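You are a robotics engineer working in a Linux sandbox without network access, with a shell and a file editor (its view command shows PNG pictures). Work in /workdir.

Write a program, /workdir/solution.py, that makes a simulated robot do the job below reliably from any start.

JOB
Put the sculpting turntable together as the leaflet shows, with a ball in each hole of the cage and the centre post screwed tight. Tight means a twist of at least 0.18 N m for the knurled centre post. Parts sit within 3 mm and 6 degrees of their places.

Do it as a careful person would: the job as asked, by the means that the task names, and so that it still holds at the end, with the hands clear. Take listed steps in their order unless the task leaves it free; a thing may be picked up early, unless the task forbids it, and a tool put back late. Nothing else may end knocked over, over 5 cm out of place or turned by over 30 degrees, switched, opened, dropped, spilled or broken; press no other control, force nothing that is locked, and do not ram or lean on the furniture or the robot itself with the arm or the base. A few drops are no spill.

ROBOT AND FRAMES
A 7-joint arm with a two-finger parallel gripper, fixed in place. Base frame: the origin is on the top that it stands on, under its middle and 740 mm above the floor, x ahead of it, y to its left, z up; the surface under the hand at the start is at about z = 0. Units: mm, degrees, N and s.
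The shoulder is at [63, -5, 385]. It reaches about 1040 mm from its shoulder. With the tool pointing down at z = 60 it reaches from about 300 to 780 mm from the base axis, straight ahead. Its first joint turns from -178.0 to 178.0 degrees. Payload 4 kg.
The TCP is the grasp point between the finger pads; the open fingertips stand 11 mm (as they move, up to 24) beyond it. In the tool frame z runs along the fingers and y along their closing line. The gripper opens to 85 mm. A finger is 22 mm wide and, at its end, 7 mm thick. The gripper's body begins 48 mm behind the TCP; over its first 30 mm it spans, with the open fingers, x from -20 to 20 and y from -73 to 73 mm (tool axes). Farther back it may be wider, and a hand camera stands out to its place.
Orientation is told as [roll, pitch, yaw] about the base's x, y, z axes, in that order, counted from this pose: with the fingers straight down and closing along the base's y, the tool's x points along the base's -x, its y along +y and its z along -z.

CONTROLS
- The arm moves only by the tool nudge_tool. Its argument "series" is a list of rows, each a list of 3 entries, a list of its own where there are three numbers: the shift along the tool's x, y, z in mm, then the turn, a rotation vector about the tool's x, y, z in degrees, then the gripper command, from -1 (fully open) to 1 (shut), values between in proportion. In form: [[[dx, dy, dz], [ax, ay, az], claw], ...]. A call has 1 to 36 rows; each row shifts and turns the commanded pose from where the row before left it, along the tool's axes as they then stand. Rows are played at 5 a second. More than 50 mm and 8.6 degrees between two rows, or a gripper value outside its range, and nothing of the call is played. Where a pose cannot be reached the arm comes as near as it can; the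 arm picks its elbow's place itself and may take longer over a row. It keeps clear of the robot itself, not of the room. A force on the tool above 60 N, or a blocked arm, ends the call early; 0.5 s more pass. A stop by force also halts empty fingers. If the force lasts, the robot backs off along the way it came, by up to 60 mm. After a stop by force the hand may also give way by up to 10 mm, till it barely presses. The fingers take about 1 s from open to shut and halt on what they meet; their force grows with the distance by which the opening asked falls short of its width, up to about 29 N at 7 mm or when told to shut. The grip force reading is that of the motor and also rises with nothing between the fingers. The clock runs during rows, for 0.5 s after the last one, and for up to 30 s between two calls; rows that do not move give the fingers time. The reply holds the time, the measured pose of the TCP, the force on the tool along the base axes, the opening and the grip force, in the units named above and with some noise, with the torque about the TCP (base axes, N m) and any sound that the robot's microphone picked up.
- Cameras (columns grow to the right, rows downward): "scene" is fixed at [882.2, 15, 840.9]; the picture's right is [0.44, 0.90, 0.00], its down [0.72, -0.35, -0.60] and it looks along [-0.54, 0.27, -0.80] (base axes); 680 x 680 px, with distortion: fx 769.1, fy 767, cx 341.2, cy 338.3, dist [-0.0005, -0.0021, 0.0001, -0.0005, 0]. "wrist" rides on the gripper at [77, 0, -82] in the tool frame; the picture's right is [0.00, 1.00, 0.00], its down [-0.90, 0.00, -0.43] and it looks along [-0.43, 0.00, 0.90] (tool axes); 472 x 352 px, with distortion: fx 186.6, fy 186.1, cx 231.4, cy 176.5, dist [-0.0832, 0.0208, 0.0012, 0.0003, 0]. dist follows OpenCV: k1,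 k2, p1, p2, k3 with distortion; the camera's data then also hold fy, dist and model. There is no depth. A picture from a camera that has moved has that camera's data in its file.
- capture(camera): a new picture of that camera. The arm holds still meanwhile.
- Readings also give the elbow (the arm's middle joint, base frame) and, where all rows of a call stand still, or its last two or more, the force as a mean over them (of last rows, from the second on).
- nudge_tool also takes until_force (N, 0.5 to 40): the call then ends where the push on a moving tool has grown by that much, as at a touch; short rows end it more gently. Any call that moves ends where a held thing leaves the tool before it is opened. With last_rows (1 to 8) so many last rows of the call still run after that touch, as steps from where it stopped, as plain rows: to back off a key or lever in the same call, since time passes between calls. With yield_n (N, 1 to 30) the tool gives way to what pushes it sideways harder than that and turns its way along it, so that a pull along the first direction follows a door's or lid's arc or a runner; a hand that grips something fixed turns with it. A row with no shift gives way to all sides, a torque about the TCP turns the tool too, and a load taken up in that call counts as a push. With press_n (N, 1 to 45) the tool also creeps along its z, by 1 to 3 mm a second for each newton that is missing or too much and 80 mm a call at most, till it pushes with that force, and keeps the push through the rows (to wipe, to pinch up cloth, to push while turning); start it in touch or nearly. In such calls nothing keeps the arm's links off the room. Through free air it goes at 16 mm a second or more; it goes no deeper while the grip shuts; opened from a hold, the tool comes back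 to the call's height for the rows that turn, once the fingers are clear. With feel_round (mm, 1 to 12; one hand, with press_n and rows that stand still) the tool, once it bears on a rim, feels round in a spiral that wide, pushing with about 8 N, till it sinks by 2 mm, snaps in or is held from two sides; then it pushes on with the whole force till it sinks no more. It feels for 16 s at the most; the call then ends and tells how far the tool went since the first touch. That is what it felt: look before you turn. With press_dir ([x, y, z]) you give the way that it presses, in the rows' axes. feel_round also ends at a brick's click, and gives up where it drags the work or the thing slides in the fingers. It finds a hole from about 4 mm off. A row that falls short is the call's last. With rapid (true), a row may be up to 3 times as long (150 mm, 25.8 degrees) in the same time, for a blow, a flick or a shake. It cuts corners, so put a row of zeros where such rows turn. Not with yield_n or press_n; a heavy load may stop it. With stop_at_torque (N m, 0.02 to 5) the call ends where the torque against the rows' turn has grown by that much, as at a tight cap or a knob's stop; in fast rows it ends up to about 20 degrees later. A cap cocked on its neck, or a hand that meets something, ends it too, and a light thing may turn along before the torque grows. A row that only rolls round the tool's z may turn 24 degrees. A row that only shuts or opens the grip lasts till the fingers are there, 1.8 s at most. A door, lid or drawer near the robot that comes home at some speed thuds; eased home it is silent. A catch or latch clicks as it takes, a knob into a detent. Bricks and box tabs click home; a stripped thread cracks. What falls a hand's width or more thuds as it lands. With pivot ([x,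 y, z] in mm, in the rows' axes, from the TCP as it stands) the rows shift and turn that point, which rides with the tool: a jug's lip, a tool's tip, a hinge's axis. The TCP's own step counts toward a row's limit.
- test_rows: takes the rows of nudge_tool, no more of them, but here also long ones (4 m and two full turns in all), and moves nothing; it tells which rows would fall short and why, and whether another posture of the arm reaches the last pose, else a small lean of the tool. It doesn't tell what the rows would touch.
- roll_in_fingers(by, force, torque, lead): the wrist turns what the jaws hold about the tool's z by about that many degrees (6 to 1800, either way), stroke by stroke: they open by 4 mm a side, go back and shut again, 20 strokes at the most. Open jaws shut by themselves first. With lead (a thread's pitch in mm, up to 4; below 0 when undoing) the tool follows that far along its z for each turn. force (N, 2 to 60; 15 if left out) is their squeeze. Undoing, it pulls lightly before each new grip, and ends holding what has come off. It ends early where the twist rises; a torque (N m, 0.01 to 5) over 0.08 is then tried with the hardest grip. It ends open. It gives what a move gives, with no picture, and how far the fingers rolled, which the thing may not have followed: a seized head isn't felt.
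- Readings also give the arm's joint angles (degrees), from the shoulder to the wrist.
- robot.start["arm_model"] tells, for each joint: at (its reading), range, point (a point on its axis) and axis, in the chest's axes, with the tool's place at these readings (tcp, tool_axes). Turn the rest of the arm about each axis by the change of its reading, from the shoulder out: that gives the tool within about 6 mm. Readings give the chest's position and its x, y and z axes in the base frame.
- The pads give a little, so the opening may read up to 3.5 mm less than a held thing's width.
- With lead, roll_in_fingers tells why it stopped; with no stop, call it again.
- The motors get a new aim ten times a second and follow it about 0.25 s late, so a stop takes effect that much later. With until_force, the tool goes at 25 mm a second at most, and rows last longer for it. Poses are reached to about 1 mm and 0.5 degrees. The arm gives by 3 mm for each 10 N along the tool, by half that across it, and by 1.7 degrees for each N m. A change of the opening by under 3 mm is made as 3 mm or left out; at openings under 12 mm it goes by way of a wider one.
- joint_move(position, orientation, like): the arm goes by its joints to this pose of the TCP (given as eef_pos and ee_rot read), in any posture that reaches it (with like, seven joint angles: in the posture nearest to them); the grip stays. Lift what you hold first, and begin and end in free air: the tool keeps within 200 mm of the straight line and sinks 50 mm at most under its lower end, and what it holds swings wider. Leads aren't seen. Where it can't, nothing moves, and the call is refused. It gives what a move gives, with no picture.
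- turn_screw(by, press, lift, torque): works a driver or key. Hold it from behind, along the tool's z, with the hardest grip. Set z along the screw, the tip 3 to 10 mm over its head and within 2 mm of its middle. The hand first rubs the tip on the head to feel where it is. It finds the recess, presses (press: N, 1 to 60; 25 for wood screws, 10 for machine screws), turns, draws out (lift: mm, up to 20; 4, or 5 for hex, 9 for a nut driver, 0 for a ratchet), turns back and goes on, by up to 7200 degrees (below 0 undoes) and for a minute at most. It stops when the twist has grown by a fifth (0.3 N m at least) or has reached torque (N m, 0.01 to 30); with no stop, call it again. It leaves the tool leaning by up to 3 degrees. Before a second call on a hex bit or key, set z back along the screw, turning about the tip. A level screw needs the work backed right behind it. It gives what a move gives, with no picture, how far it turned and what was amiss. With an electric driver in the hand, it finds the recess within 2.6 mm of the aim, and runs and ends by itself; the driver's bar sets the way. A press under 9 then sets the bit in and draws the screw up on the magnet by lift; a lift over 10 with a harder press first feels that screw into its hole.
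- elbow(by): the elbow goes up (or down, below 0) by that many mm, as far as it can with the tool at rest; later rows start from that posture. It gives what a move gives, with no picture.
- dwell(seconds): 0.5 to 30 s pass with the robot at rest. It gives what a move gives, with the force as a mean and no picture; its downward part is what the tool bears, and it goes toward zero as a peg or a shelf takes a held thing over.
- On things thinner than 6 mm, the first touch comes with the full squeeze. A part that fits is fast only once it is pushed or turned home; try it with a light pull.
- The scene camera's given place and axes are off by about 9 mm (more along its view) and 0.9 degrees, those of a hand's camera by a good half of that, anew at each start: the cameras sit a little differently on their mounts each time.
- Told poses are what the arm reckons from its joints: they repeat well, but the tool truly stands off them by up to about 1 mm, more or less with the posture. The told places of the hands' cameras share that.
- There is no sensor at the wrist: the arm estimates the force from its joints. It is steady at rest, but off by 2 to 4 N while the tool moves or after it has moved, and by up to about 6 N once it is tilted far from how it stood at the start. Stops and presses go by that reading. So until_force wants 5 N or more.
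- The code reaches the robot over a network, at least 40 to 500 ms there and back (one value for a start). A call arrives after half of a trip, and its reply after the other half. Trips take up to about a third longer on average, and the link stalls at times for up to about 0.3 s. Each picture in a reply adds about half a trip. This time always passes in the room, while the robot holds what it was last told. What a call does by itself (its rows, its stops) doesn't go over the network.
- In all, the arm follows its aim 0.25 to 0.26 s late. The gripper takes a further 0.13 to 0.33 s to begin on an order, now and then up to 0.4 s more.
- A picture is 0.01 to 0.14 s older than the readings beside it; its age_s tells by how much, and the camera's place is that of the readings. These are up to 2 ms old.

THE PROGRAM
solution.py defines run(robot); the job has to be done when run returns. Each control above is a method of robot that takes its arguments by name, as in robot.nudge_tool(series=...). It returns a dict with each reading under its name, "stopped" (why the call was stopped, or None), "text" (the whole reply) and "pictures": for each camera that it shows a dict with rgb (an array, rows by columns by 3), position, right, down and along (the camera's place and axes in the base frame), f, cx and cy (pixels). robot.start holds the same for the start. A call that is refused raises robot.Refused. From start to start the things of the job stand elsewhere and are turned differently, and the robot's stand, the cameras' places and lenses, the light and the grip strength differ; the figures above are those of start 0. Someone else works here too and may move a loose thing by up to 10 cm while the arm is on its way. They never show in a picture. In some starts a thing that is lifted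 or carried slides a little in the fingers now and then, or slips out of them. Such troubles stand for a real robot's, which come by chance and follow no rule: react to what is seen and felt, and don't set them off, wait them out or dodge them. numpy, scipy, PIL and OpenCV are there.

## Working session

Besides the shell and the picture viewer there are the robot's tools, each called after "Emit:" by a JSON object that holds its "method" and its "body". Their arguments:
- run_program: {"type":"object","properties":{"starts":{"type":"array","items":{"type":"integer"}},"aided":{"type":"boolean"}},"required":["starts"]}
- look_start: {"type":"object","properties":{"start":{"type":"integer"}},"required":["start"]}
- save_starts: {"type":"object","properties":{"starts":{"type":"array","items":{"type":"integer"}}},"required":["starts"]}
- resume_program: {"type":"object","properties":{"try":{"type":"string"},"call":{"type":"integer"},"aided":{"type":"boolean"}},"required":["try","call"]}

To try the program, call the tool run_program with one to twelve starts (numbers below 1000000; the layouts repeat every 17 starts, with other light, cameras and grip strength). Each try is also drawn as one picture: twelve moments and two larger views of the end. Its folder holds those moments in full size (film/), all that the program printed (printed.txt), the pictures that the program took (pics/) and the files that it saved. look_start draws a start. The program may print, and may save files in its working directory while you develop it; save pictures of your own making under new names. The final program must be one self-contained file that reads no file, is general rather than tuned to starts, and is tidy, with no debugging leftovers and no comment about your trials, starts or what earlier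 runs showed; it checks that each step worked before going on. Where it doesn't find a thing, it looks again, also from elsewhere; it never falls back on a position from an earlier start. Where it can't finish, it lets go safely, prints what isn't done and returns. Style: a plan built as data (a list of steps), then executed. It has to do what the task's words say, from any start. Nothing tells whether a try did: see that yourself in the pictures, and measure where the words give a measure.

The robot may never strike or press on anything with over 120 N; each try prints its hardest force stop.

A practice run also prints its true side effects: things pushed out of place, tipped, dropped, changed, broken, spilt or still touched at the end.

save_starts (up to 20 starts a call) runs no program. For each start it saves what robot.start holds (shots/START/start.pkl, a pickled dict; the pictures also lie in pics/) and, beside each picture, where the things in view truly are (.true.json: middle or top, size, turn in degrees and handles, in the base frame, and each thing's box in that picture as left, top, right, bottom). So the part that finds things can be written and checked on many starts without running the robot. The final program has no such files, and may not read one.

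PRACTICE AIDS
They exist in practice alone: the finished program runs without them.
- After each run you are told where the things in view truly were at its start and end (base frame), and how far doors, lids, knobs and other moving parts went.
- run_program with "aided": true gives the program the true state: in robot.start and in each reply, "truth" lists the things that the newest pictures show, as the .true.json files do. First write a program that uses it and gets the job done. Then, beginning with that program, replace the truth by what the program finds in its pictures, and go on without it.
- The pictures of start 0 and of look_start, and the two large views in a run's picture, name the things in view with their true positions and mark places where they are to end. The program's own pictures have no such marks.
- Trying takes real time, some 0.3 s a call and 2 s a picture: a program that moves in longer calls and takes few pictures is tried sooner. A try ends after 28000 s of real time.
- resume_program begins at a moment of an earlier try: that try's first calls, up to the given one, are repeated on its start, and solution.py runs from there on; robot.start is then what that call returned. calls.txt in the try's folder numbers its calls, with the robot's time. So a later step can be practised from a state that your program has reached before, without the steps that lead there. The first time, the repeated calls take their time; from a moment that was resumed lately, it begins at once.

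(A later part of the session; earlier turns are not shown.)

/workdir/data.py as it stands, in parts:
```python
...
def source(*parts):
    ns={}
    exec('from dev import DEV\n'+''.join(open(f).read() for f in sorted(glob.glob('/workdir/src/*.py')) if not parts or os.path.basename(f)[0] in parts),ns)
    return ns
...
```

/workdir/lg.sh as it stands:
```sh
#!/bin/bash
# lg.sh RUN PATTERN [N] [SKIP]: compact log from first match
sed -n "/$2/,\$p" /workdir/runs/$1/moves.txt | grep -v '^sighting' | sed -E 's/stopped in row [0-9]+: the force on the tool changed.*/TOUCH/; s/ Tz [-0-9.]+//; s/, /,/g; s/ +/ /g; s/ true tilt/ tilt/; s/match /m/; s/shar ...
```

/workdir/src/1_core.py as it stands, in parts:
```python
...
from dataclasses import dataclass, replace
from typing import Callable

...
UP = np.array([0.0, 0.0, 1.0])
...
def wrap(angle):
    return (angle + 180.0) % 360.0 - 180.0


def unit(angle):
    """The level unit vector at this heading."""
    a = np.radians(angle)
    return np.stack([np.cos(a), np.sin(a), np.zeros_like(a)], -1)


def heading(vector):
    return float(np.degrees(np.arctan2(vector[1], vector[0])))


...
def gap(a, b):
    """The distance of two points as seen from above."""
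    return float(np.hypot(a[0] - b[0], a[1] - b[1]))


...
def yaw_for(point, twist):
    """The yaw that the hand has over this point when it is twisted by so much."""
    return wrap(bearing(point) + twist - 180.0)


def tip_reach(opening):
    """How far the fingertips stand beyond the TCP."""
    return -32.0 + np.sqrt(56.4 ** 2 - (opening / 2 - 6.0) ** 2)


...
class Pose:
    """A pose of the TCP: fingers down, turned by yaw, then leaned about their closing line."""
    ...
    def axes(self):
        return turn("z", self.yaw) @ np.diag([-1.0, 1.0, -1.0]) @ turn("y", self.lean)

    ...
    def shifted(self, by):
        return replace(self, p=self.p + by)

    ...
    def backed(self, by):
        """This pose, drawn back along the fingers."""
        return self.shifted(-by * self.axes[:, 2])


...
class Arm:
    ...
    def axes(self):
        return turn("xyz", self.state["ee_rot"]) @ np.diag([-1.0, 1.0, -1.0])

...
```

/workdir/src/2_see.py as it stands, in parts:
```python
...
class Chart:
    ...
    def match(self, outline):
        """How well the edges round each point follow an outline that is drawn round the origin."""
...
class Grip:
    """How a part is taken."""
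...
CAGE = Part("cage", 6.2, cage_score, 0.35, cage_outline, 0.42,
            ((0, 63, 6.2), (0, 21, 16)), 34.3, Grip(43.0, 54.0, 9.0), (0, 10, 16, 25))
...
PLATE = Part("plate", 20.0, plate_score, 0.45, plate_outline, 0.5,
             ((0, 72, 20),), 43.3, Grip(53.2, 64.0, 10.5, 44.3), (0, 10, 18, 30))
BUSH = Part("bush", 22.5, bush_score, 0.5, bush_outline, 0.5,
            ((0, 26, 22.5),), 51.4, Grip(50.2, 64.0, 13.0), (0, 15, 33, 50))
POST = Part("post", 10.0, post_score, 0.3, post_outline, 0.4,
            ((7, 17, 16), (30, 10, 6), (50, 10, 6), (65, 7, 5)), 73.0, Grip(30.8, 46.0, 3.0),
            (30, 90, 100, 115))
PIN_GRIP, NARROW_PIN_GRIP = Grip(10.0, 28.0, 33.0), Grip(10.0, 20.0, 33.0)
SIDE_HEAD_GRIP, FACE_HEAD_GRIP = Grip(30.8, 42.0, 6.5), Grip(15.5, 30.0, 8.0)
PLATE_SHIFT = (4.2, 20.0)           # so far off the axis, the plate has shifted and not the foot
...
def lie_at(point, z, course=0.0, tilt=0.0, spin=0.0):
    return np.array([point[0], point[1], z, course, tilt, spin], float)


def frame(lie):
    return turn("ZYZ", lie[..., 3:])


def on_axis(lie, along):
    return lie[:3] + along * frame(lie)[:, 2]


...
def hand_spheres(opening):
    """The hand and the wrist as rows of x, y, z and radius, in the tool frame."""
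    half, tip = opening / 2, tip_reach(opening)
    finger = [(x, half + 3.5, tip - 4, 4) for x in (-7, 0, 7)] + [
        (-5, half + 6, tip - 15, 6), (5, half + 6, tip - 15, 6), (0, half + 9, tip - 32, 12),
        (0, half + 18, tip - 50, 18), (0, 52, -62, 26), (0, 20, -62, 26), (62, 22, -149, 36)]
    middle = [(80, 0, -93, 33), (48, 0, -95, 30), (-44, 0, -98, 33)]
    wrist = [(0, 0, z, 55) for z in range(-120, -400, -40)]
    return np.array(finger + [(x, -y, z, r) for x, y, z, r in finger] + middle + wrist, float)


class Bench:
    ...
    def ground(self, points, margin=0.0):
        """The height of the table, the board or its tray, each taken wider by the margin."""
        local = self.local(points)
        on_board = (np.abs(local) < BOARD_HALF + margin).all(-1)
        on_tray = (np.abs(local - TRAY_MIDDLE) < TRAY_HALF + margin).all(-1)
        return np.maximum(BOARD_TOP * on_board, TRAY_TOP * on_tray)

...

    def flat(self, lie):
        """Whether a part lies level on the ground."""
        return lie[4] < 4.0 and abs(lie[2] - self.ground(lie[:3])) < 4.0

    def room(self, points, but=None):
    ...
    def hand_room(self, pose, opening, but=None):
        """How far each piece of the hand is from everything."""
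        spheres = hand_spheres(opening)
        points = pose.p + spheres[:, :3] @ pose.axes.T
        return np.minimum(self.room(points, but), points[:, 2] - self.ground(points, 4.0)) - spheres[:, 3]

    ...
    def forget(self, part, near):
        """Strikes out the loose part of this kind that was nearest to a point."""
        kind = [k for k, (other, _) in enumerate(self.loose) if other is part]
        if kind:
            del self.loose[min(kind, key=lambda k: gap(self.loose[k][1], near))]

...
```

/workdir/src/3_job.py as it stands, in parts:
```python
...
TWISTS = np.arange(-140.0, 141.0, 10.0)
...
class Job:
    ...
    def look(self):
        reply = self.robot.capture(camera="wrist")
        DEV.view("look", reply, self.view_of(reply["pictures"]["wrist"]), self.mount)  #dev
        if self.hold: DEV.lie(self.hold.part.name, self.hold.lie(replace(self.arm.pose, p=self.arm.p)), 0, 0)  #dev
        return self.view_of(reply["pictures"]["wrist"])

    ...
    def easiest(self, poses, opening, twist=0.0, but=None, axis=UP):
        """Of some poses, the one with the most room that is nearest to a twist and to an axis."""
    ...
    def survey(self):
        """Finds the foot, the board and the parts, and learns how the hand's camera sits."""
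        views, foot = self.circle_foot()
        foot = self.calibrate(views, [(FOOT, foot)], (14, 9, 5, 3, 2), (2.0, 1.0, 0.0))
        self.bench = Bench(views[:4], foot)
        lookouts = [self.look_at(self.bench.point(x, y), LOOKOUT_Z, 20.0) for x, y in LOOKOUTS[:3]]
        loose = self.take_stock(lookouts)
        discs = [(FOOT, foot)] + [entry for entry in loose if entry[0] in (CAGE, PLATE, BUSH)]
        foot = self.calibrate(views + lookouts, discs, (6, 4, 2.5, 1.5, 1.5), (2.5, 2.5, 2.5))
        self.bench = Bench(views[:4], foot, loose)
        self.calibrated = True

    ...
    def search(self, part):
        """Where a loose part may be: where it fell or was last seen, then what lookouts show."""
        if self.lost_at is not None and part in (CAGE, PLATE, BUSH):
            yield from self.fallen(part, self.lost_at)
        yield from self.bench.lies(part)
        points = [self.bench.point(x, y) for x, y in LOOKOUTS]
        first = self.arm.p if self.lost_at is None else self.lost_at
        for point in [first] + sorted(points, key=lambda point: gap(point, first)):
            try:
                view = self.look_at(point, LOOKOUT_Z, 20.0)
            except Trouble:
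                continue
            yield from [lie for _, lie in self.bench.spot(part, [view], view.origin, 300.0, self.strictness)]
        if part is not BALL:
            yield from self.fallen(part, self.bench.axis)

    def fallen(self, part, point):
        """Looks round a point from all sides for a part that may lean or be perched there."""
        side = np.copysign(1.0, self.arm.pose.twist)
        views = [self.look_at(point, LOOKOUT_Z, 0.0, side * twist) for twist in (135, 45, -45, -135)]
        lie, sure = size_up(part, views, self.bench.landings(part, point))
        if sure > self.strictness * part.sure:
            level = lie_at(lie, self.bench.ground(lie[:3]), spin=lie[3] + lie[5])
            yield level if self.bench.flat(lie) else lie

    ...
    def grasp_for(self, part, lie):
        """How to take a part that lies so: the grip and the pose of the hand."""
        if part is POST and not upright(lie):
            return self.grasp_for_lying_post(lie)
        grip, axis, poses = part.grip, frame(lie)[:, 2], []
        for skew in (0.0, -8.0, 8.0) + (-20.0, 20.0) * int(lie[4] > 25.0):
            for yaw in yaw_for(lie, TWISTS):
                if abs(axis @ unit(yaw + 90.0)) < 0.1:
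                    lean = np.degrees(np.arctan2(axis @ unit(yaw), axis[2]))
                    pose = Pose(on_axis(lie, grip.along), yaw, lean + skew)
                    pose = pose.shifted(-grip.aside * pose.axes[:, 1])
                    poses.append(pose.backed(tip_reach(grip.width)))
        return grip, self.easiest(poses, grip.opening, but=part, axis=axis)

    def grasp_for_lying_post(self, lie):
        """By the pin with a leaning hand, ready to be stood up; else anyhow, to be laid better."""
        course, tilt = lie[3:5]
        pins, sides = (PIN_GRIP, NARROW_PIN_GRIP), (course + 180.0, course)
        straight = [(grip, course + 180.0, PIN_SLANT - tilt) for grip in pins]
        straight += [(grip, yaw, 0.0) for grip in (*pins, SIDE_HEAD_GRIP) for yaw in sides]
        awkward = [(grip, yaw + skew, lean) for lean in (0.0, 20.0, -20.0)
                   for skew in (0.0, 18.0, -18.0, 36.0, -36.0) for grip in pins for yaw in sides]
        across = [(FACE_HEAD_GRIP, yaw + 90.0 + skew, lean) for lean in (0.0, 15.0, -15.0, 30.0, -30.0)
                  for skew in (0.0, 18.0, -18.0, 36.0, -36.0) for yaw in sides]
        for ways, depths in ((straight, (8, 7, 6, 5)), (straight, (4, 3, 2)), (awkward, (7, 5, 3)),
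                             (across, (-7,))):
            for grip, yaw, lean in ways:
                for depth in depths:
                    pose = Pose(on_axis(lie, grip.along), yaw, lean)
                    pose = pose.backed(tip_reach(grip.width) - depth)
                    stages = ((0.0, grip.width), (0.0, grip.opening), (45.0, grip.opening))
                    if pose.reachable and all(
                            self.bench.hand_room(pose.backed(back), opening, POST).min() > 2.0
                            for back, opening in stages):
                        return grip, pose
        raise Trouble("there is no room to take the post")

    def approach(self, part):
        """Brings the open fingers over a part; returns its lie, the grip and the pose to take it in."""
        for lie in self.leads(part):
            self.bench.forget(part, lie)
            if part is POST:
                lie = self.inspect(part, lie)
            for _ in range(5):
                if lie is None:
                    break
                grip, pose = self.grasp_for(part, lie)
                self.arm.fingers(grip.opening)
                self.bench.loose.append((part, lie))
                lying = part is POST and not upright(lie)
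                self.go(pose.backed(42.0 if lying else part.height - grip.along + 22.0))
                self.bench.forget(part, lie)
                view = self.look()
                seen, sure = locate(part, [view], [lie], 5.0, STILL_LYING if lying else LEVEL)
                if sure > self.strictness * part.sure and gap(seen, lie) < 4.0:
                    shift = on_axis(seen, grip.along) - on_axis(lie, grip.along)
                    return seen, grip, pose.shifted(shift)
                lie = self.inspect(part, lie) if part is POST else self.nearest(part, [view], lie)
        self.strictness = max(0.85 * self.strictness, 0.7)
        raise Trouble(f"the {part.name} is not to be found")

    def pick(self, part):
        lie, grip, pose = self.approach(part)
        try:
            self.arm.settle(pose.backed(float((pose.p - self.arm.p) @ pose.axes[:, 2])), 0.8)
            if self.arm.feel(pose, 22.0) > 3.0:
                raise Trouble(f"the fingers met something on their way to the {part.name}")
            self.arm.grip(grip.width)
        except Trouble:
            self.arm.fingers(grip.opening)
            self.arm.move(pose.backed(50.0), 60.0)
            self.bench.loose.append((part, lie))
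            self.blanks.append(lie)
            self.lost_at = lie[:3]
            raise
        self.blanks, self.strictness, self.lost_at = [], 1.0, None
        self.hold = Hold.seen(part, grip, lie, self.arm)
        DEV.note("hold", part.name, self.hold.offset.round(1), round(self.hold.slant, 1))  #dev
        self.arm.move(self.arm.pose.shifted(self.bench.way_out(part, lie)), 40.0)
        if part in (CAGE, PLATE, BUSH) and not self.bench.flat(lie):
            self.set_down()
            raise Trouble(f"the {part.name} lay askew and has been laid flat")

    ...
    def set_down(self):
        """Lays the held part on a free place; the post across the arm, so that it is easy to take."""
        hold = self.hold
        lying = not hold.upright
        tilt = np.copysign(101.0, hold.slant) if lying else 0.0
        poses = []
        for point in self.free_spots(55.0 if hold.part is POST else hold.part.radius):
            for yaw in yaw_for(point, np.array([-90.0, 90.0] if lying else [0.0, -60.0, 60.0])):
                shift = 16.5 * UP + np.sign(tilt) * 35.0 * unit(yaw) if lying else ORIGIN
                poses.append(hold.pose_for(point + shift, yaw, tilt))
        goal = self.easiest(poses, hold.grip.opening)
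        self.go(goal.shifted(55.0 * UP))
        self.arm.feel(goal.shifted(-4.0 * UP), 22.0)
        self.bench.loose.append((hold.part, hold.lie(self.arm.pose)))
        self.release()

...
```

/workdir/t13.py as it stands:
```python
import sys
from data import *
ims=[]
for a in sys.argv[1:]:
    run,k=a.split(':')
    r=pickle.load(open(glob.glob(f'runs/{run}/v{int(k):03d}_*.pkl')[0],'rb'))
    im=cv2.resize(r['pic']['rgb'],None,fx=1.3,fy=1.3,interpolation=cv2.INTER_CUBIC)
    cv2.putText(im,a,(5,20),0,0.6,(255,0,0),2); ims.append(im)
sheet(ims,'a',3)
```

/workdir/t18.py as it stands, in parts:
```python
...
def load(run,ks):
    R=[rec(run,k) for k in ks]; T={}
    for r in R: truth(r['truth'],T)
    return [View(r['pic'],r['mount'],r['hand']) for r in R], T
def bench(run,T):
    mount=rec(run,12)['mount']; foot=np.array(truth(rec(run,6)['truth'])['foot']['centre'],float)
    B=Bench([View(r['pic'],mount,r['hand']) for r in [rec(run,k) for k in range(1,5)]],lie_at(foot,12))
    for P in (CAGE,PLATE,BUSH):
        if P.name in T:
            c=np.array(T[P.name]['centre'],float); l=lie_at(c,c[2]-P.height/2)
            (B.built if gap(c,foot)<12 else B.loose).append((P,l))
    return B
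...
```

Emit:
{"method": "run_program", "body": {"starts": [47,48,52,54,56,51], "aided": true}}

```text
start 47: the program ran to its end; ended at 892 s after 428 calls; force stops 0; side effects: none; picture: runs/024_start47/film.png
truly, at the start (base frame, mm): white ball cage middle [245.0, 223.0, 20.0], turned 0.0 degrees; steel ball middle [565.0, 168.0, 31.0], turned 0.0 degrees; steel ball middle [610.0, 168.0, 31.0], turned 0.0 degrees; steel ball middle [655.0, 168.0, 31.0], turned 0.0 degrees; steel ball middle [565.0, 218.0, 31.0], turned 0.0 degrees; steel ball middle [610.0, 218.0, 31.0], turned 0.0 degrees; steel ball middle [655.0, 218.0, 31.0], turned 0.0 degrees; aluminium turntable plate middle [635.0, 333.0, 22.0], turned 0.0 degrees; bronze bush middle [449.0, 387.0, 23.0], turned -146.0 degrees; knurled centre post middle [189.0, 410.0, 20.0], turned 86.0 degrees; turntable leaflet middle [430.0, 535.0, 133.0], turned 0.0 degrees; blue turntable foot middle [430.0, 268.0, 48.0], turned 0.0 degrees; turntable parts board middle [430.0, 268.0, 12.0], turned 0.0 degrees
truly, at the end (base frame, mm): aluminium turntable plate middle [430.0, 268.0, 53.0], turned 12.0 degrees; bronze bush middle [430.0, 268.0, 62.0], turned 171.0 degrees; knurled centre post middle [430.0, 268.0, 108.0], turned 2.0 degrees; blue turntable foot middle [430.0, 268.0, 48.0], turned 0.0 degrees; turntable parts board middle [430.0, 268.0, 12.0], turned 0.0 degrees; turntable leaflet middle [430.0, 535.0, 133.0], turned 0.0 degrees
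cage over the spindle: the part slipped out of the fingers
cage over the spindle: the cage lay askew and has been laid flat
plate onto the balls: the part slipped out of the fingers
plate onto the balls: the plate lay askew and has been laid flat
bush into the plate: the part slipped out of the fingers
bush into the plate: the bush lay askew and has been laid flat
The post bore a twist of 0.31 N m.
The turntable is put together.

start 48: the program ran to its end; ended at 832 s after 395 calls; force stops 0; side effects: none; picture: runs/024_start48/film.png
truly, at the start (base frame, mm): white ball cage middle [245.0, 223.0, 20.0], turned 0.0 degrees; steel ball middle [565.0, 168.0, 31.0], turned 0.0 degrees; steel ball middle [610.0, 168.0, 31.0], turned 0.0 degrees; steel ball middle [655.0, 168.0, 31.0], turned 0.0 degrees; steel ball middle [565.0, 218.0, 31.0], turned 0.0 degrees; steel ball middle [610.0, 218.0, 31.0], turned 0.0 degrees; steel ball middle [655.0, 218.0, 31.0], turned 0.0 degrees; aluminium turntable plate middle [635.0, 333.0, 22.0], turned 0.0 degrees; bronze bush middle [312.0, 345.0, 23.0], turned 178.0 degrees; knurled centre post middle [200.0, 392.0, 23.0], turned -13.0 degrees; turntable leaflet middle [430.0, 535.0, 133.0], turned 0.0 degrees; blue turntable foot middle [430.0, 268.0, 48.0], turned 0.0 degrees; turntable parts board middle [430.0, 268.0, 12.0], turned 0.0 degrees
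truly, at the end (base frame, mm): aluminium turntable plate middle [431.0, 268.0, 53.0], turned -2.0 degrees; bronze bush middle [431.0, 267.0, 62.0], turned 168.0 degrees; knurled centre post middle [431.0, 268.0, 108.0], turned -40.0 degrees; blue turntable foot middle [431.0, 268.0, 48.0], turned -3.0 degrees; turntable parts board middle [430.0, 268.0, 12.0], turned 0.0 degrees; turntable leaflet middle [430.0, 535.0, 133.0], turned 0.0 degrees
cage over the spindle: the part slipped out of the fingers
cage over the spindle: the cage lay askew and has been laid flat
plate onto the balls: the part slipped out of the fingers
plate onto the balls: the plate lay askew and has been laid flat
bush into the plate: the part slipped out of the fingers
bush into the plate: the bush lay askew and has been laid flat
The post bore a twist of 0.35 N m.
The turntable is put together.

start 52: the program ran to its end; ended at 1364 s after 544 calls; force stops 0; side effects: none; picture: runs/024_start52/film.png
truly, at the start (base frame, mm): white ball cage middle [245.0, 223.0, 20.0], turned 0.0 degrees; steel ball middle [565.0, 168.0, 31.0], turned 0.0 degrees; steel ball middle [610.0, 168.0, 31.0], turned 0.0 degrees; steel ball middle [655.0, 168.0, 31.0], turned 0.0 degrees; steel ball middle [565.0, 218.0, 31.0], turned 0.0 degrees; steel ball middle [610.0, 218.0, 31.0], turned 0.0 degrees; steel ball middle [655.0, 218.0, 31.0], turned 0.0 degrees; aluminium turntable plate middle [635.0, 333.0, 22.0], turned 0.0 degrees; bronze bush middle [290.0, 353.0, 23.0], turned 0.0 degrees; knurled centre post middle [172.0, 314.0, 23.0], turned -146.0 degrees; turntable leaflet middle [430.0, 535.0, 133.0], turned 0.0 degrees; blue turntable foot middle [430.0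, 268.0, 48.0], turned 0.0 degrees; turntable parts board middle [430.0, 268.0, 12.0], turned 0.0 degrees
truly, at the end (base frame, mm): white ball cage middle [431.0, 268.0, 42.0], turned -23.0 degrees; aluminium turntable plate middle [435.0, 267.0, 53.0], turned 4.0 degrees; bronze bush middle [346.0, 275.0, 32.0], turned -49.0 degrees; knurled centre post middle [170.0, 317.0, 23.0], turned 152.0 degrees; blue turntable foot middle [430.0, 268.0, 48.0], turned 0.0 degrees; turntable parts board middle [430.0, 268.0, 12.0], turned 0.0 degrees; turntable leaflet middle [430.0, 535.0, 133.0], turned 0.0 degrees
cage over the spindle: the part slipped out of the fingers
cage over the spindle: the part slipped out of the fingers
cage over the spindle: the part slipped out of the fingers
plate onto the balls: the part slipped out of the fingers
plate onto the balls: the part slipped out of the fingers
bush into the plate: the part slipped out of the fingers
bush into the plate: there is no room for the hand
bush into the plate: there is no room for the hand
bush into the plate: there is no room for the hand
bush into the plate: there is no room for the hand
bush into the plate: there is no room for the hand
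bush into the plate: there is no room for the hand
bush into the plate: there is no room for the hand
bush into the plate: there is no room for the hand
bush into the plate: there is no room for the hand
bush into the plate: there is no room for the hand
bush into the plate: there is no room for the hand
bush into the plate: there is no room for the hand
bush into the plate: there is no room for the hand
Not done: bush into the plate; centre post stood on its head; centre post onto the stud; centre post screwed tight

start 54: the program ran to its end; ended at 976 s after 457 calls; force stops 0; side effects: none; picture: runs/024_start54/film.png
truly, at the start (base frame, mm): white ball cage middle [245.0, 173.0, 20.0], turned 0.0 degrees; steel ball middle [565.0, 118.0, 31.0], turned 0.0 degrees; steel ball middle [610.0, 118.0, 31.0], turned 0.0 degrees; steel ball middle [655.0, 118.0, 31.0], turned 0.0 degrees; steel ball middle [565.0, 168.0, 31.0], turned 0.0 degrees; steel ball middle [610.0, 168.0, 31.0], turned 0.0 degrees; steel ball middle [655.0, 168.0, 31.0], turned 0.0 degrees; aluminium turntable plate middle [616.0, 284.0, 22.0], turned 163.0 degrees; bronze bush middle [396.0, 341.0, 23.0], turned 104.0 degrees; knurled centre post middle [129.0, 311.0, 17.0], turned 156.0 degrees
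truly, at the end (base frame, mm): white ball cage middle [430.0, 217.0, 42.0], turned -10.0 degrees; aluminium turntable plate middle [426.0, 216.0, 53.0], turned -176.0 degrees; bronze bush middle [309.0, 178.0, 23.0], turned 78.0 degrees; knurled centre post middle [129.0, 311.0, 17.0], turned 167.0 degrees; blue turntable foot middle [430.0, 218.0, 48.0], turned 0.0 degrees; turntable parts board middle [430.0, 218.0, 12.0], turned 0.0 degrees; turntable leaflet middle [430.0, 485.0, 133.0], turned 0.0 degrees
cage over the spindle: the part slipped out of the fingers
cage over the spindle: the cage lay askew and has been laid flat
plate onto the balls: the part slipped out of the fingers
plate onto the balls: the plate lay askew and has been laid flat
bush into the plate: the part slipped out of the fingers
bush into the plate: the bush lay askew and has been laid flat
plate onto the balls: there is no room for the hand
plate onto the balls: there is no room for the hand
plate onto the balls: there is no room for the hand
plate onto the balls: there is no room for the hand
plate onto the balls: there is no room for the hand
plate onto the balls: there is no room for the hand
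plate onto the balls: there is no room for the hand
plate onto the balls: there is no room for the hand
plate onto the balls: there is no room for the hand
plate onto the balls: there is no room for the hand
plate onto the balls: there is no room for the hand
Not done: plate onto the balls; bush into the plate; centre post stood on its head; centre post onto the stud; centre post screwed tight

start 56: the program ran to its end; ended at 721 s after 354 calls; force stops 0; side effects: none; picture: runs/024_start56/film.png
truly, at the start (base frame, mm): white ball cage middle [195.0, 273.0, 20.0], turned 0.0 degrees; steel ball middle [515.0, 218.0, 31.0], turned 0.0 degrees; steel ball middle [560.0, 218.0, 31.0], turned 0.0 degrees; steel ball middle [605.0, 218.0, 31.0], turned 0.0 degrees; steel ball middle [515.0, 268.0, 31.0], turned 0.0 degrees; steel ball middle [560.0, 268.0, 31.0], turned 0.0 degrees; steel ball middle [605.0, 268.0, 31.0], turned 0.0 degrees; aluminium turntable plate middle [585.0, 383.0, 22.0], turned 0.0 degrees; bronze bush middle [185.0, 423.0, 23.0], turned 9.0 degrees; knurled centre post middle [61.0, 450.0, 17.0], turned 139.0 degrees; blue turntable foot middle [380.0, 318.0, 48.0], turned 0.0 degrees; turntable parts board middle [380.0, 318.0, 12.0], turned 0.0 degrees
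truly, at the end (base frame, mm): white ball cage middle [380.0, 318.0, 42.0], turned -24.0 degrees; aluminium turntable plate middle [379.0, 325.0, 53.0], turned 7.0 degrees; bronze bush middle [185.0, 423.0, 23.0], turned 9.0 degrees; knurled centre post middle [61.0, 450.0, 17.0], turned 139.0 degrees; blue turntable foot middle [380.0, 318.0, 48.0], turned 0.0 degrees; turntable parts board middle [380.0, 318.0, 12.0], turned 0.0 degrees; turntable leaflet middle [380.0, 585.0, 133.0], turned 0.0 degrees
cage over the spindle: the part slipped out of the fingers
plate onto the balls: the part slipped out of the fingers
plate onto the balls: the part slipped out of the fingers
plate onto the balls: there is no room for the hand
plate onto the balls: there is no room for the hand
plate onto the balls: there is no room for the hand
plate onto the balls: there is no room for the hand
plate onto the balls: there is no room for the hand
plate onto the balls: there is no room for the hand
plate onto the balls: there is no room for the hand
plate onto the balls: there is no room for the hand
plate onto the balls: there is no room for the hand
plate onto the balls: there is no room for the hand
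plate onto the balls: there is no room for the hand
plate onto the balls: there is no room for the hand
Not done: plate onto the balls; bush into the plate; centre post stood on its head; centre post onto the stud; centre post screwed tight

start 51: the program ran to its end; ended at 1021 s after 490 calls; force stops 0; side effects: none; picture: runs/024_start51/film.png
truly, at the start (base frame, mm): white ball cage middle [195.0, 273.0, 20.0], turned 0.0 degrees; steel ball middle [515.0, 218.0, 31.0], turned 0.0 degrees; steel ball middle [560.0, 218.0, 31.0], turned 0.0 degrees; steel ball middle [605.0, 218.0, 31.0], turned 0.0 degrees; steel ball middle [515.0, 268.0, 31.0], turned 0.0 degrees; steel ball middle [560.0, 268.0, 31.0], turned 0.0 degrees; steel ball middle [605.0, 268.0, 31.0], turned 0.0 degrees; aluminium turntable plate middle [569.0, 381.0, 22.0], turned -15.0 degrees; bronze bush middle [298.0, 437.0, 23.0], turned -4.0 degrees; knurled centre post middle [113.0, 447.0, 23.0], turned -20.0 degrees; turntable leaflet middle [380.0, 585.0, 133.0], turned 0.0 degrees; blue turntable foot middle [380.0, 318.0, 48.0], turned 0.0 degrees; turntable parts board middle [380.0, 318.0, 12.0], turned 0.0 degrees
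truly, at the end (base frame, mm): white ball cage middle [380.0, 317.0, 42.0], turned -22.0 degrees; aluminium turntable plate middle [388.0, 312.0, 53.0], turned -45.0 degrees; bronze bush middle [239.0, 378.0, 23.0], turned -93.0 degrees; knurled centre post middle [115.0, 451.0, 23.0], turned 42.0 degrees; blue turntable foot middle [380.0, 318.0, 48.0], turned 0.0 degrees; turntable parts board middle [380.0, 318.0, 12.0], turned 0.0 degrees; turntable leaflet middle [380.0, 585.0, 133.0], turned 0.0 degrees
cage over the spindle: the part slipped out of the fingers
cage over the spindle: the cage lay askew and has been laid flat
plate onto the balls: the part slipped out of the fingers
plate onto the balls: the plate lay askew and has been laid flat
bush into the plate: the part slipped out of the fingers
bush into the plate: the bush is not to be found
bush into the plate: the bush lay askew and has been laid flat
plate onto the balls: there is no room for the hand
plate onto the balls: there is no room for the hand
plate onto the balls: there is no room for the hand
plate onto the balls: there is no room for the hand
plate onto the balls: there is no room for the hand
plate onto the balls: there is no room for the hand
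plate onto the balls: there is no room for the hand
plate onto the balls: there is no room for the hand
plate onto the balls: there is no room for the hand
plate onto the balls: there is no room for the hand
plate onto the balls: there is no room for the hand
Not done: plate onto the balls; bush into the plate; centre post stood on its head; centre post onto the stud; centre post screwed tight
```

```bash
cd /workdir && W=150 ./lg.sh 024_start52 '!! the part slipped.*' 400 | awk '/== bush into the plate stack/{f=1} f' | grep -v '^ ' | head -32; echo; W=150 ./lg.sh 024_start51 '== bush into the plate stack' 400 | grep -v '^ ' | grep -v '^view' | head -75
```

```text
== bush into the plate stack
lie bush [299.1 437.2 12. 0. 0. 2.3] m0.80 s0.90 ERR [1.1 0.2 0.3] tilt 0 yaw -4.0
hold bush [-0.2 0. 34. ] 0.1
FORCED DROP [50.2,'near',82]
!! the part slipped out of the fingers
== bush into the plate recover
== bush into the plate sits
lie bush [385. 320.3 51.4 0. 0. 2.5] m0.40 s0.37 ERR [ 66. -47.7 29.7] tilt 61 yaw 6.0
lie bush [383.4 319.7 46.8 0. 0. 2.5] m0.40 s0.45 ERR [ 64.4 -48.3 25.1] tilt 61 yaw 6.0
lie bush [379.8 314.8 51.4 0. 0. 0.5] m0.43 s0.38 ERR [ 60.8 -53.2 29.7] tilt 61 yaw 6.0
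lie bush [380. 314.7 50.9 0. 0. 0.5] m0.41 s0.33 ERR [ 61. -53.3 29.2] tilt 61 yaw 6.0
lie bush [393.2 319.6 51.4 0. 0. 0. ] m0.38 s0.25 ERR [ 74.2 -48.4 29.7] tilt 61 yaw 6.0
lie bush [393.5 319.2 53.7 0. 0. 0. ] m0.38 s0.40 ERR [ 74.5 -48.8 32. ] tilt 61 yaw 6.0
== bush into the plate stack
lie bush [326.8 360.9 23.2 135.4 50.5 1.8] m0.35 s0.66 ERR [ 1.6 -1. -2.6] tilt 61 yaw 6.0
lie bush [324.3 363.8 20. 136.5 37.1 -78.5] m0.35 s0.38 ERR [ 0.4 0.5 -4. ] tilt 61 yaw 6.0
lie bush [326.8 360.8 23.1 135.6 51.3 0.7] m0.35 s0.65 ERR [ 1.5 -1. -2.9] tilt 61 yaw 6.0
lie bush [323.7 365.8 22.1 140.1 38.1 34.4] m0.34 s0.44 ERR [-0.6 2.2 -2. ] tilt 61 yaw 6.0
lie bush [321. 366.5 20.6 133.5 30.1 0.3] m0.34 s0.47 ERR [-1.9 2.6 -2.7] tilt 61 yaw 6.0
lie bush [ 313.4 373.7 17.7 127.1 8.1 -159.8] m0.33 s0.43 ERR [-6.6 7. -4.1] tilt 61 yaw 6.0
lie bush [326.8 361.3 23.4 134.7 49.2 -12.3] m0.31 s0.50 ERR [ 1.8 -0.6 -2.2] tilt 61 yaw 6.0
lie bush [326.6 361.5 22.2 136.5 48.4 28.1] m0.30 s0.47 ERR [ 1.5 -0.6 -3.3] tilt 61 yaw 6.0
lie bush [376.6 310.8 44.4 63.1 25.5 -17.1] m0.28 s0.47 ERR [ 59.8 -52.9 21.6] tilt 61 yaw 6.0
lie bush [ 376.8 311.2 44.1 63.5 23. -385.7] m0.28 s0.46 ERR [ 59.8 -52.8 21.5] tilt 61 yaw 6.0
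lie bush [ 376.6 310.7 44.3 63.6 25.1 -375.3] m0.28 s0.46 ERR [ 59.8 -53. 21.5] tilt 61 yaw 6.0
lie bush [ 378.2 305.7 44.4 83.7 30.9 -303.7] m0.28 s0.43 ERR [ 59.9 -56.5 21. ] tilt 61 yaw 6.0
!! the bush is not to be found
== bush into the plate sits
lie bush [384.4 320.1 51.4 0. 0. -6.3] m0.43 s0.38 ERR [ 65.4 -47.9 29.7] tilt 61 yaw 6.0
lie bush [384. 319.9 49.4 0. 0. -6.3] m0.42 s0.40 ERR [ 65. -48.1 27.7] tilt 61 yaw 6.0
lie bush [380. 321.3 51.4 0. 0. 6.4] m0.40 s0.45 ERR [ 61. -46.7 29.7] tilt 61 yaw 6.0
lie bush [381. 319.8 45.1 0. 0. 6.4] m0.41 s0.47 ERR [ 62. -48.2 23.4] tilt 61 yaw 6.0
lie bush [385. 316.7 51.4 0. 0. 0. ] m0.39 s0.45 ERR [ 66. -51.3 29.7] tilt 61 yaw 6.0
lie bush [386.2 316.2 54.8 0. 0. 0. ] m0.41 s0.47 ERR [ 67.2 -51.8 33.1] tilt 61 yaw 6.0
== bush into the plate stack
lie bush [322.4 364.9 16.8 134.4 30.6 38.3] m0.35 s0.45 ERR [-0.6 1. -6.5] tilt 61 yaw 6.0
lie bush [323.4 364.6 18.1 136.2 33.2 -6.2] m0.35 s0.42 ERR [-0.1 0.9 -5.5] tilt 61 yaw 6.0
lie bush [326.3 360.5 21.8 133.7 49.4 9.7] m0.35 s0.62 ERR [ 1.4 -1.3 -3.9] tilt 61 yaw 6.0
lie bush [312.5 374.1 17.9 117. 6.2 68.5] m0.34 s0.42 ERR [-7. 7.2 -3.9] tilt 61 yaw 6.0
lie bush [311.7 375.4 15.7 -30.2 5.1 106.9] m0.34 s0.39 ERR [-6.5 6.9 -6. ] tilt 61 yaw 6.0
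lie bush [311.5 375.7 16. -31.9 4.7 307.1] m0.34 s0.39 ERR [-6.7 7.2 -5.7] tilt 61 yaw 6.0
lie bush [326.8 360.5 21.8 133.7 49.4 9.7] m0.61 s0.50 ERR [ 1.8 -1.3 -3.9] tilt 61 yaw 6.0
hold bush [-1.9 0. 33.2] 8.0
!! the bush lay askew and has been laid flat
== bush into the plate sits
== plate onto the balls sits
lie plate [389.3 312.6 43.3 0. 0. -5.1] m0.79 s0.91 ERR [1.3 0.6 0.3] tilt 0 yaw -45.0
lie plate [389.2 312.4 42.7 0. 0. -5.1] m0.81 s0.93 ERR [ 1.2 0.4 -0.3] tilt 0 yaw -45.0
lie plate [389. 312.4 43.3 0. 0. -4.7] m0.87 s0.98 ERR [1. 0.4 0.3] tilt 0 yaw -45.0
lie plate [389.1 312.2 42.8 0. 0. -4.7] m0.89 s0.95 ERR [ 1.1 0.2 -0.2] tilt 0 yaw -45.0
lie plate [389.4 312.5 43.3 0. 0. -5.1] m0.86 s0.96 ERR [1.4 0.5 0.3] tilt 0 yaw -45.0
lie plate [389.3 312.5 42.6 0. 0. -5.1] m0.88 s0.97 ERR [ 1.3 0.5 -0.4] tilt 0 yaw -45.0
== plate onto the balls stack
lie plate [389. 312.6 42.5 -16.4 0. 77.5] m0.80 s0.95 ERR [ 1. 0.6 -0.5] tilt 0 yaw -45.0
lie plate [389. 312.6 42.5 -28.3 0.1 1.8] m0.80 s0.95 ERR [ 1. 0.6 -0.5] tilt 0 yaw -45.0
lie plate [ 389. 312.6 42.6 -4.9 0.1 -176.3] m0.80 s0.95 ERR [ 1. 0.6 -0.4] tilt 0 yaw -45.0
lie plate [389. 312.6 42.6 -52.5 0.1 -49.1] m0.80 s0.95 ERR [ 1. 0.6 -0.4] tilt 0 yaw -45.0
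lie plate [389. 312.6 42.5 3.8 0.1 43.7] m0.80 s0.95 ERR [ 1. 0.6 -0.5] tilt 0 yaw -45.0
lie plate [389. 312.6 42.5 23.3 0.1 104.3] m0.80 s0.96 ERR [ 1. 0.6 -0.5] tilt 0 yaw -45.0
!! there is no room for the hand
== plate onto the balls sits
lie plate [389.4 312.5 43.3 0. 0. -5.2] m0.78 s0.93 ERR [1.4 0.5 0.3] tilt 0 yaw -45.0
lie plate [389.4 312.3 42.6 0. 0. -5.2] m0.81 s0.96 ERR [ 1.4 0.3 -0.4] tilt 0 yaw -45.0
lie plate [389. 312.7 43.3 0. 0. -5.7] m0.87 s0.95 ERR [1. 0.7 0.3] tilt 0 yaw -45.0
lie plate [389.1 312.5 42.5 0. 0. -5.7] m0.87 s0.96 ERR [ 1.1 0.5 -0.5] tilt 0 yaw -45.0
lie plate [389.3 312.5 43.3 0. 0. -3.7] m0.87 s0.96 ERR [1.3 0.5 0.3] tilt 0 yaw -45.0
lie plate [389.2 312.5 43. 0. 0. -3.7] m0.89 s0.97 ERR [ 1.2 0.5 -0. ] tilt 0 yaw -45.0
== plate onto the balls stack
lie plate [388.8 312.7 42.6 14.8 0.2 -30.6] m0.80 s0.95 ERR [ 0.8 0.7 -0.4] tilt 0 yaw -45.0
lie plate [388.8 312.7 42.7 30. 0.2 30.3] m0.80 s0.95 ERR [ 0.8 0.7 -0.3] tilt 0 yaw -45.0
lie plate [388.8 312.7 42.6 40.4 0.1 -37.9] m0.80 s0.95 ERR [ 0.8 0.7 -0.4] tilt 0 yaw -45.0
lie plate [388.8 312.7 42.6 26.8 0.2 -25.2] m0.80 s0.95 ERR [ 0.8 0.7 -0.4] tilt 0 yaw -45.0
lie plate [ 388.8 312.7 42.7 23.6 0.1 -219.5] m0.80 s0.95 ERR [ 0.8 0.7 -0.3] tilt 0 yaw -45.0
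lie plate [388.8 312.7 42.6 19.7 0.2 4.1] m0.79 s0.95 ERR [ 0.8 0.7 -0.4] tilt 0 yaw -45.0
!! there is no room for the hand
```

```bash
cd /workdir && awk '/FORCED DROP \[50.2/{f=1} f' runs/024_start52/moves.txt | grep -v '^  ' | cut -c1-130 | sed -n 12,28p; awk '/FORCED DROP \[50.2/{f=1} f' runs/024_start51/moves.txt | grep '^view' | head -8 | tr '\n' ' '; k=$(awk '/FORCED DROP \[50.2/{f=1} f' runs/024_start51/moves.txt | grep '^view' | head -1 | cut -d' ' -f2); j=$(awk '/FORCED DROP \[50.2/{f=1} f' runs/024_start52/moves.txt | grep '^view' | head -1 | cut -d' ' -f2); python3 t13.py 024_start51:$((k+3)) 024_start51:$((k+4)) 024_start51:$((k+5)) 024_start51:$((k+6)) 024_start52:$((j+4)) 024_start52:$((j+5))
```

```text
lie bush [438.3 257.6  51.4   0.    0.   -0. ] match 0.39 share 0.23 ERR [ 92.3 -17.4  30.7] true tilt 50 yaw -49.0
lie bush [442.5 258.9  56.5   0.    0.   -0. ] match 0.39 share 0.33 ERR [ 96.5 -16.1  35.8] true tilt 50 yaw -49.0
== bush into the plate stack
view 81 look
view 82 look
view 83 look
view 84 look
lie bush [ 352.6  279.4   22.7 -147.2   45.5  381.7] match 0.46 share 0.93 ERR [-0.2  0.  -1.4] true tilt 50 yaw -49.0
lie bush [ 352.7  279.3   22.8 -148.2   45.2  343.1] match 0.46 share 0.91 ERR [-0.1  0.1 -1.3] true tilt 50 yaw -49.0
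lie bush [ 352.8  279.2   22.2 -149.2   44.   404.3] match 0.46 share 0.84 ERR [ 0.   0.2 -1.7] true tilt 50 yaw -49.0
lie bush [ 352.7  279.4   23.6 -147.5   46.7  431.1] match 0.46 share 0.96 ERR [-0.3 -0.  -0.7] true tilt 50 yaw -49.0
lie bush [ 352.4  279.6   22.2 -145.5   44.9  351. ] match 0.46 share 0.88 ERR [-0.2  0.1 -1.8] true tilt 50 yaw -49.0
lie bush [ 352.6  279.3   22.5 -148.2   45.   417.4] match 0.46 share 0.90 ERR [-0.2  0.1 -1.5] true tilt 50 yaw -49.0
!! there is no room for the hand
== bush into the plate sits
view 85 look
lie bush [429.2 265.6  51.4   0.    0.   -0. ] match 0.40 share 0.45 ERR [83.2 -9.4 30.7] true tilt 50 yaw -49.0
view 56 look view 57 look view 58 look view 59 look view 60 look view 61 look view 62 look view 63 look 
```

View /workdir/pics/a.png

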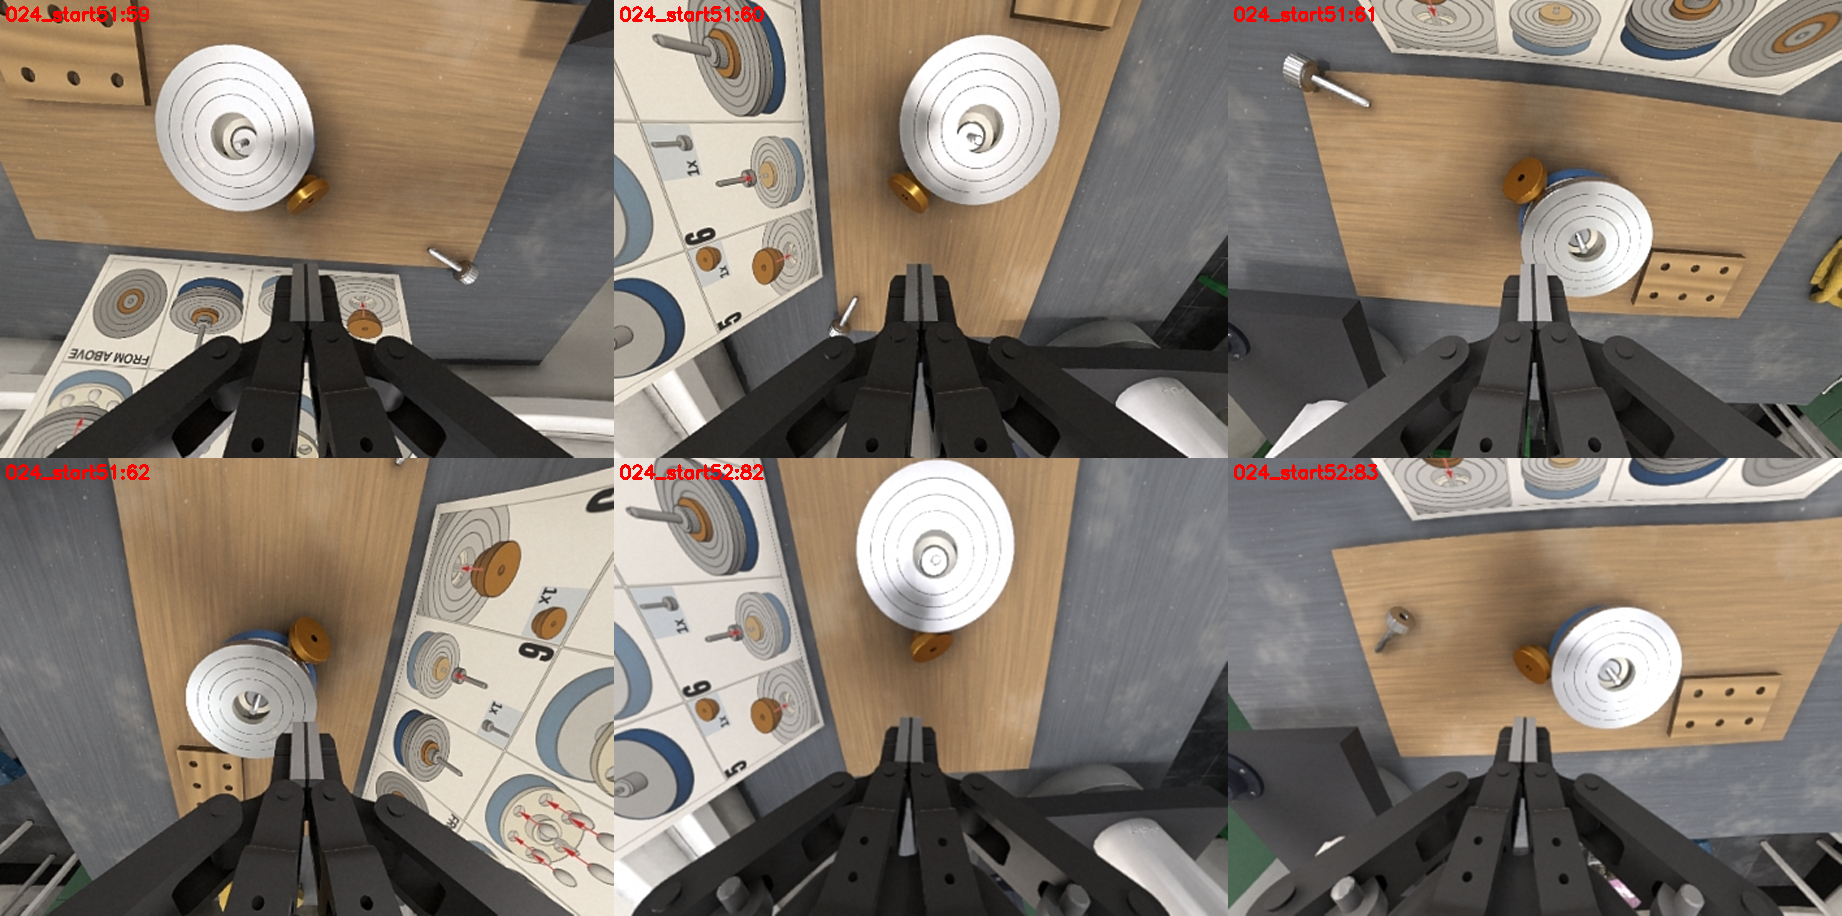

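```bash
cd /workdir && cat > t20.py <<'EOF'
import re,glob,sys,numpy as np
from collections import defaultdict
S=defaultdict(list)
for f in sorted(glob.glob('/workdir/runs/0[12][0-9]_start*/moves.txt')):
    if f.split('/')[-2][:3] < '017': continue
    on=False
    for l in open(f):
        if l.startswith('=='): on=l.split()[-1]=='sits'; first=False
        if l.startswith('view'): first=True
        m=re.match(r'lie (\w+) .* match (\S+) share (\S+) ERR \[(.*)\]',l)
        if on and first and m:
            first=False; e=np.linalg.norm(np.array(m[4].split(),float))
            S[m[1],e<4].append(round(np.sqrt(max(float(m[2]),0)*float(m[3])),2))
for k,v in sorted(S.items()): print(k,len(v),*(sorted(v)[:8] if k[1] else sorted(v)[-8:]))
EOF
python3 t20.py; python3 - <<'EOF'
p='/workdir/src/2_see.py'; s=open(p).read()
def rep(a,b,cnt=1):
    global s
    assert s.count(a)>=1,a
    s=s.replace(a,b,cnt)
rep('(0, 15, 33, 50)','(0, 20, 45, 65)')
rep('''    finger = [(x, half + 3.5, tip - 4, 4) for x in (-7, 0, 7)] + [
        (-5, half + 6, tip - 15, 6), (5, half + 6, tip - 15, 6), (0, half + 9, tip - 32, 12),
        (0, half + 18, tip - 50, 18), (0, 52, -62, 26), (0, 20, -62, 26), (62, 22, -149, 36)]
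''','''    finger = [(x, half + 3.5, tip - 4, 4) for x in (-7, 0, 7)]
    finger += [(x, half + out, tip - back, radius) for x in (-5, 5)
               for out, back, radius in ((5, 15, 6), (6, 27, 7), (11, 40, 10))]
    finger += [(0, half + 18, tip - 52, 18), (0, 52, -62, 26), (0, 20, -62, 26), (62, 22, -149, 36)]
''')
rep('''SIDE_HEAD_GRIP, FACE''','''GRIP_BY_STUD = Grip(53.2, 60.0, 12.5, 44.3)         # for the plate, with the stud in its bore
SIDE_HEAD_GRIP, FACE''')
open(p,'w').write(s)
p='/workdir/src/3_job.py'; s=open(p).read()
a=s.index('        grip, axis, poses = part.grip'); b=s.index('    def grasp_for_lying_post')
s=s[:a]+'''        threaded = part is PLATE and gap(lie, self.bench.axis) < PLATE_SHIFT[1]
        grip, axis, poses = GRIP_BY_STUD if threaded else part.grip, frame(lie)[:, 2], []
        skews = (0.0, -8.0, 8.0) + (-20.0, 20.0, -35.0, 35.0, -50.0, 50.0) * int(lie[4] > 25.0)
        for skew, yaw in product(skews, yaw_for(lie, TWISTS)):
            if abs(axis @ unit(yaw + 90.0)) < 0.1:
                lean = np.degrees(np.arctan2(axis @ unit(yaw), axis[2]))
                pose = Pose(on_axis(lie, grip.along + 5.0), yaw, lean + skew)
                pose = pose.shifted(-grip.aside * pose.axes[:, 1])
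                poses.append(pose.backed(tip_reach(grip.width) - 5.0))
        return grip, self.easiest(poses, grip.opening, but=part, axis=axis)

'''+s[b:]
rep('''                self.bench.forget(part, lie)
                view = self.look()
''','''                self.bench.forget(part, lie)
                if self.bench.askew(part, lie):
                    return lie, grip, pose
                view = self.look()
''')
rep('''        if part in (CAGE, PLATE, BUSH) and not self.bench.flat(lie):''','''        if self.bench.askew(part, lie):''')
rep('''            yield level if self.bench.flat(lie) else lie''','''            yield lie if part is POST or self.bench.askew(part, lie) else level''')
rep('''        if self.lost_at is not None and part in (CAGE, PLATE, BUSH):''','''        if self.lost_at is not None and part in DISCS:''')
rep('''entry[0] in (CAGE, PLATE, BUSH)]''','''entry[0] in DISCS]''')
rep('''        if sure > self.strictness * part.sure:
            level''','''        if sure > 0.9 * self.strictness * part.sure:
            level''')
rep('''        lying = not hold.upright
        tilt = np.copysign(101.0, hold.slant) if lying else 0.0
''','''        lying = hold.part is POST and not hold.upright
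        tilt = np.copysign(101.0, hold.slant) if lying else hold.slant - np.clip(hold.slant, -25.0, 35.0)
''')
rep('''[0.0, -60.0, 60.0])):''','''[0.0, -60.0, 60.0, -120.0, 120.0])):''')
open(p,'w').write(s)
p='/workdir/src/2_see.py'; s=open(p).read()
rep('''    def flat(self, lie):
        """Whether a part lies level on the ground."""
        return lie[4] < 4.0 and abs(lie[2] - self.ground(lie[:3])) < 4.0
''','''    def askew(self, part, lie):
        """Whether a disc leans, or is perched on something."""
        return part in DISCS and (lie[4] > 4.0 or lie[2] > self.ground(lie[:3], 6.0) + 4.0)
''')
rep('''PIN_GRIP, NARROW''','''DISCS = (CAGE, PLATE, BUSH)
PIN_GRIP, NARROW''')
open(p,'w').write(s)
p='/workdir/src/1_core.py'; s=open(p).read()
rep('from typing','from itertools import product\nfrom typing')
open(p,'w').write(s)
EOF
cat > /tmp/a.py <<'EOF'
import sys; sys.path.insert(0,'/workdir')
from t18 import *
ns=source(); globals().update(ns); DEV.quiet=True
import t18; t18.__dict__.update(ns)
class J(Job):
    def __init__(s): s.hold=None
j=J(); V,T=load('024_start52',(81,82,83,84)); j.bench=B=bench('024_start52',T)
g,p=j.grasp_for(BUSH,np.array([352.6,279.3,22.5,-148.2,45,0])); print(p,p.twist)
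B.built=B.built[:2]
for e in (3.5,4.5,8,16):
    out=[]
    for a in range(0,360,30):
        lie=lie_at(B.axis[:3]+e*unit(a),43)
        try: g,p=j.grasp_for(PLATE,lie); out.append((round(float(B.hand_room(p.shifted(4*UP),60,PLATE).min()),1),round(wrap(heading(-p.axes[:,1])-a)),round(p.lean)))
        except Trouble: out.append(None)
    print(e,out)
EOF
python3 /tmp/a.py
```

```text
('bush', np.False_) 111 0.42 0.42 0.43 0.43 0.43 0.43 0.43 0.46
('bush', np.True_) 23 0.78 0.8 0.81 0.81 0.81 0.82 0.82 0.82
('cage', np.False_) 75 0.31 0.31 0.32 0.32 0.32 0.33 0.33 0.34
('cage', np.True_) 30 0.8 0.82 0.83 0.84 0.84 0.84 0.84 0.84
('plate', np.False_) 48 0.25 0.25 0.26 0.26 0.26 0.27 0.29 0.31
('plate', np.True_) 141 0.58 0.78 0.8 0.8 0.81 0.81 0.82 0.82Traceback (most recent call last):
  File "/tmp/a.py", line 8, in <module>
    g,p=j.grasp_for(BUSH,np.array([352.6,279.3,22.5,-148.2,45,0])); print(p,p.twist)
        ~~~~~~~~~~~^^^^^^^^^^^^^^^^^^^^^^^^^^^^^^^^^^^^^^^^^^^^^^^
  File "<string>", line 1256, in grasp_for
  File "<string>", line 1102, in easiest
Trouble: there is no room for the hand
```

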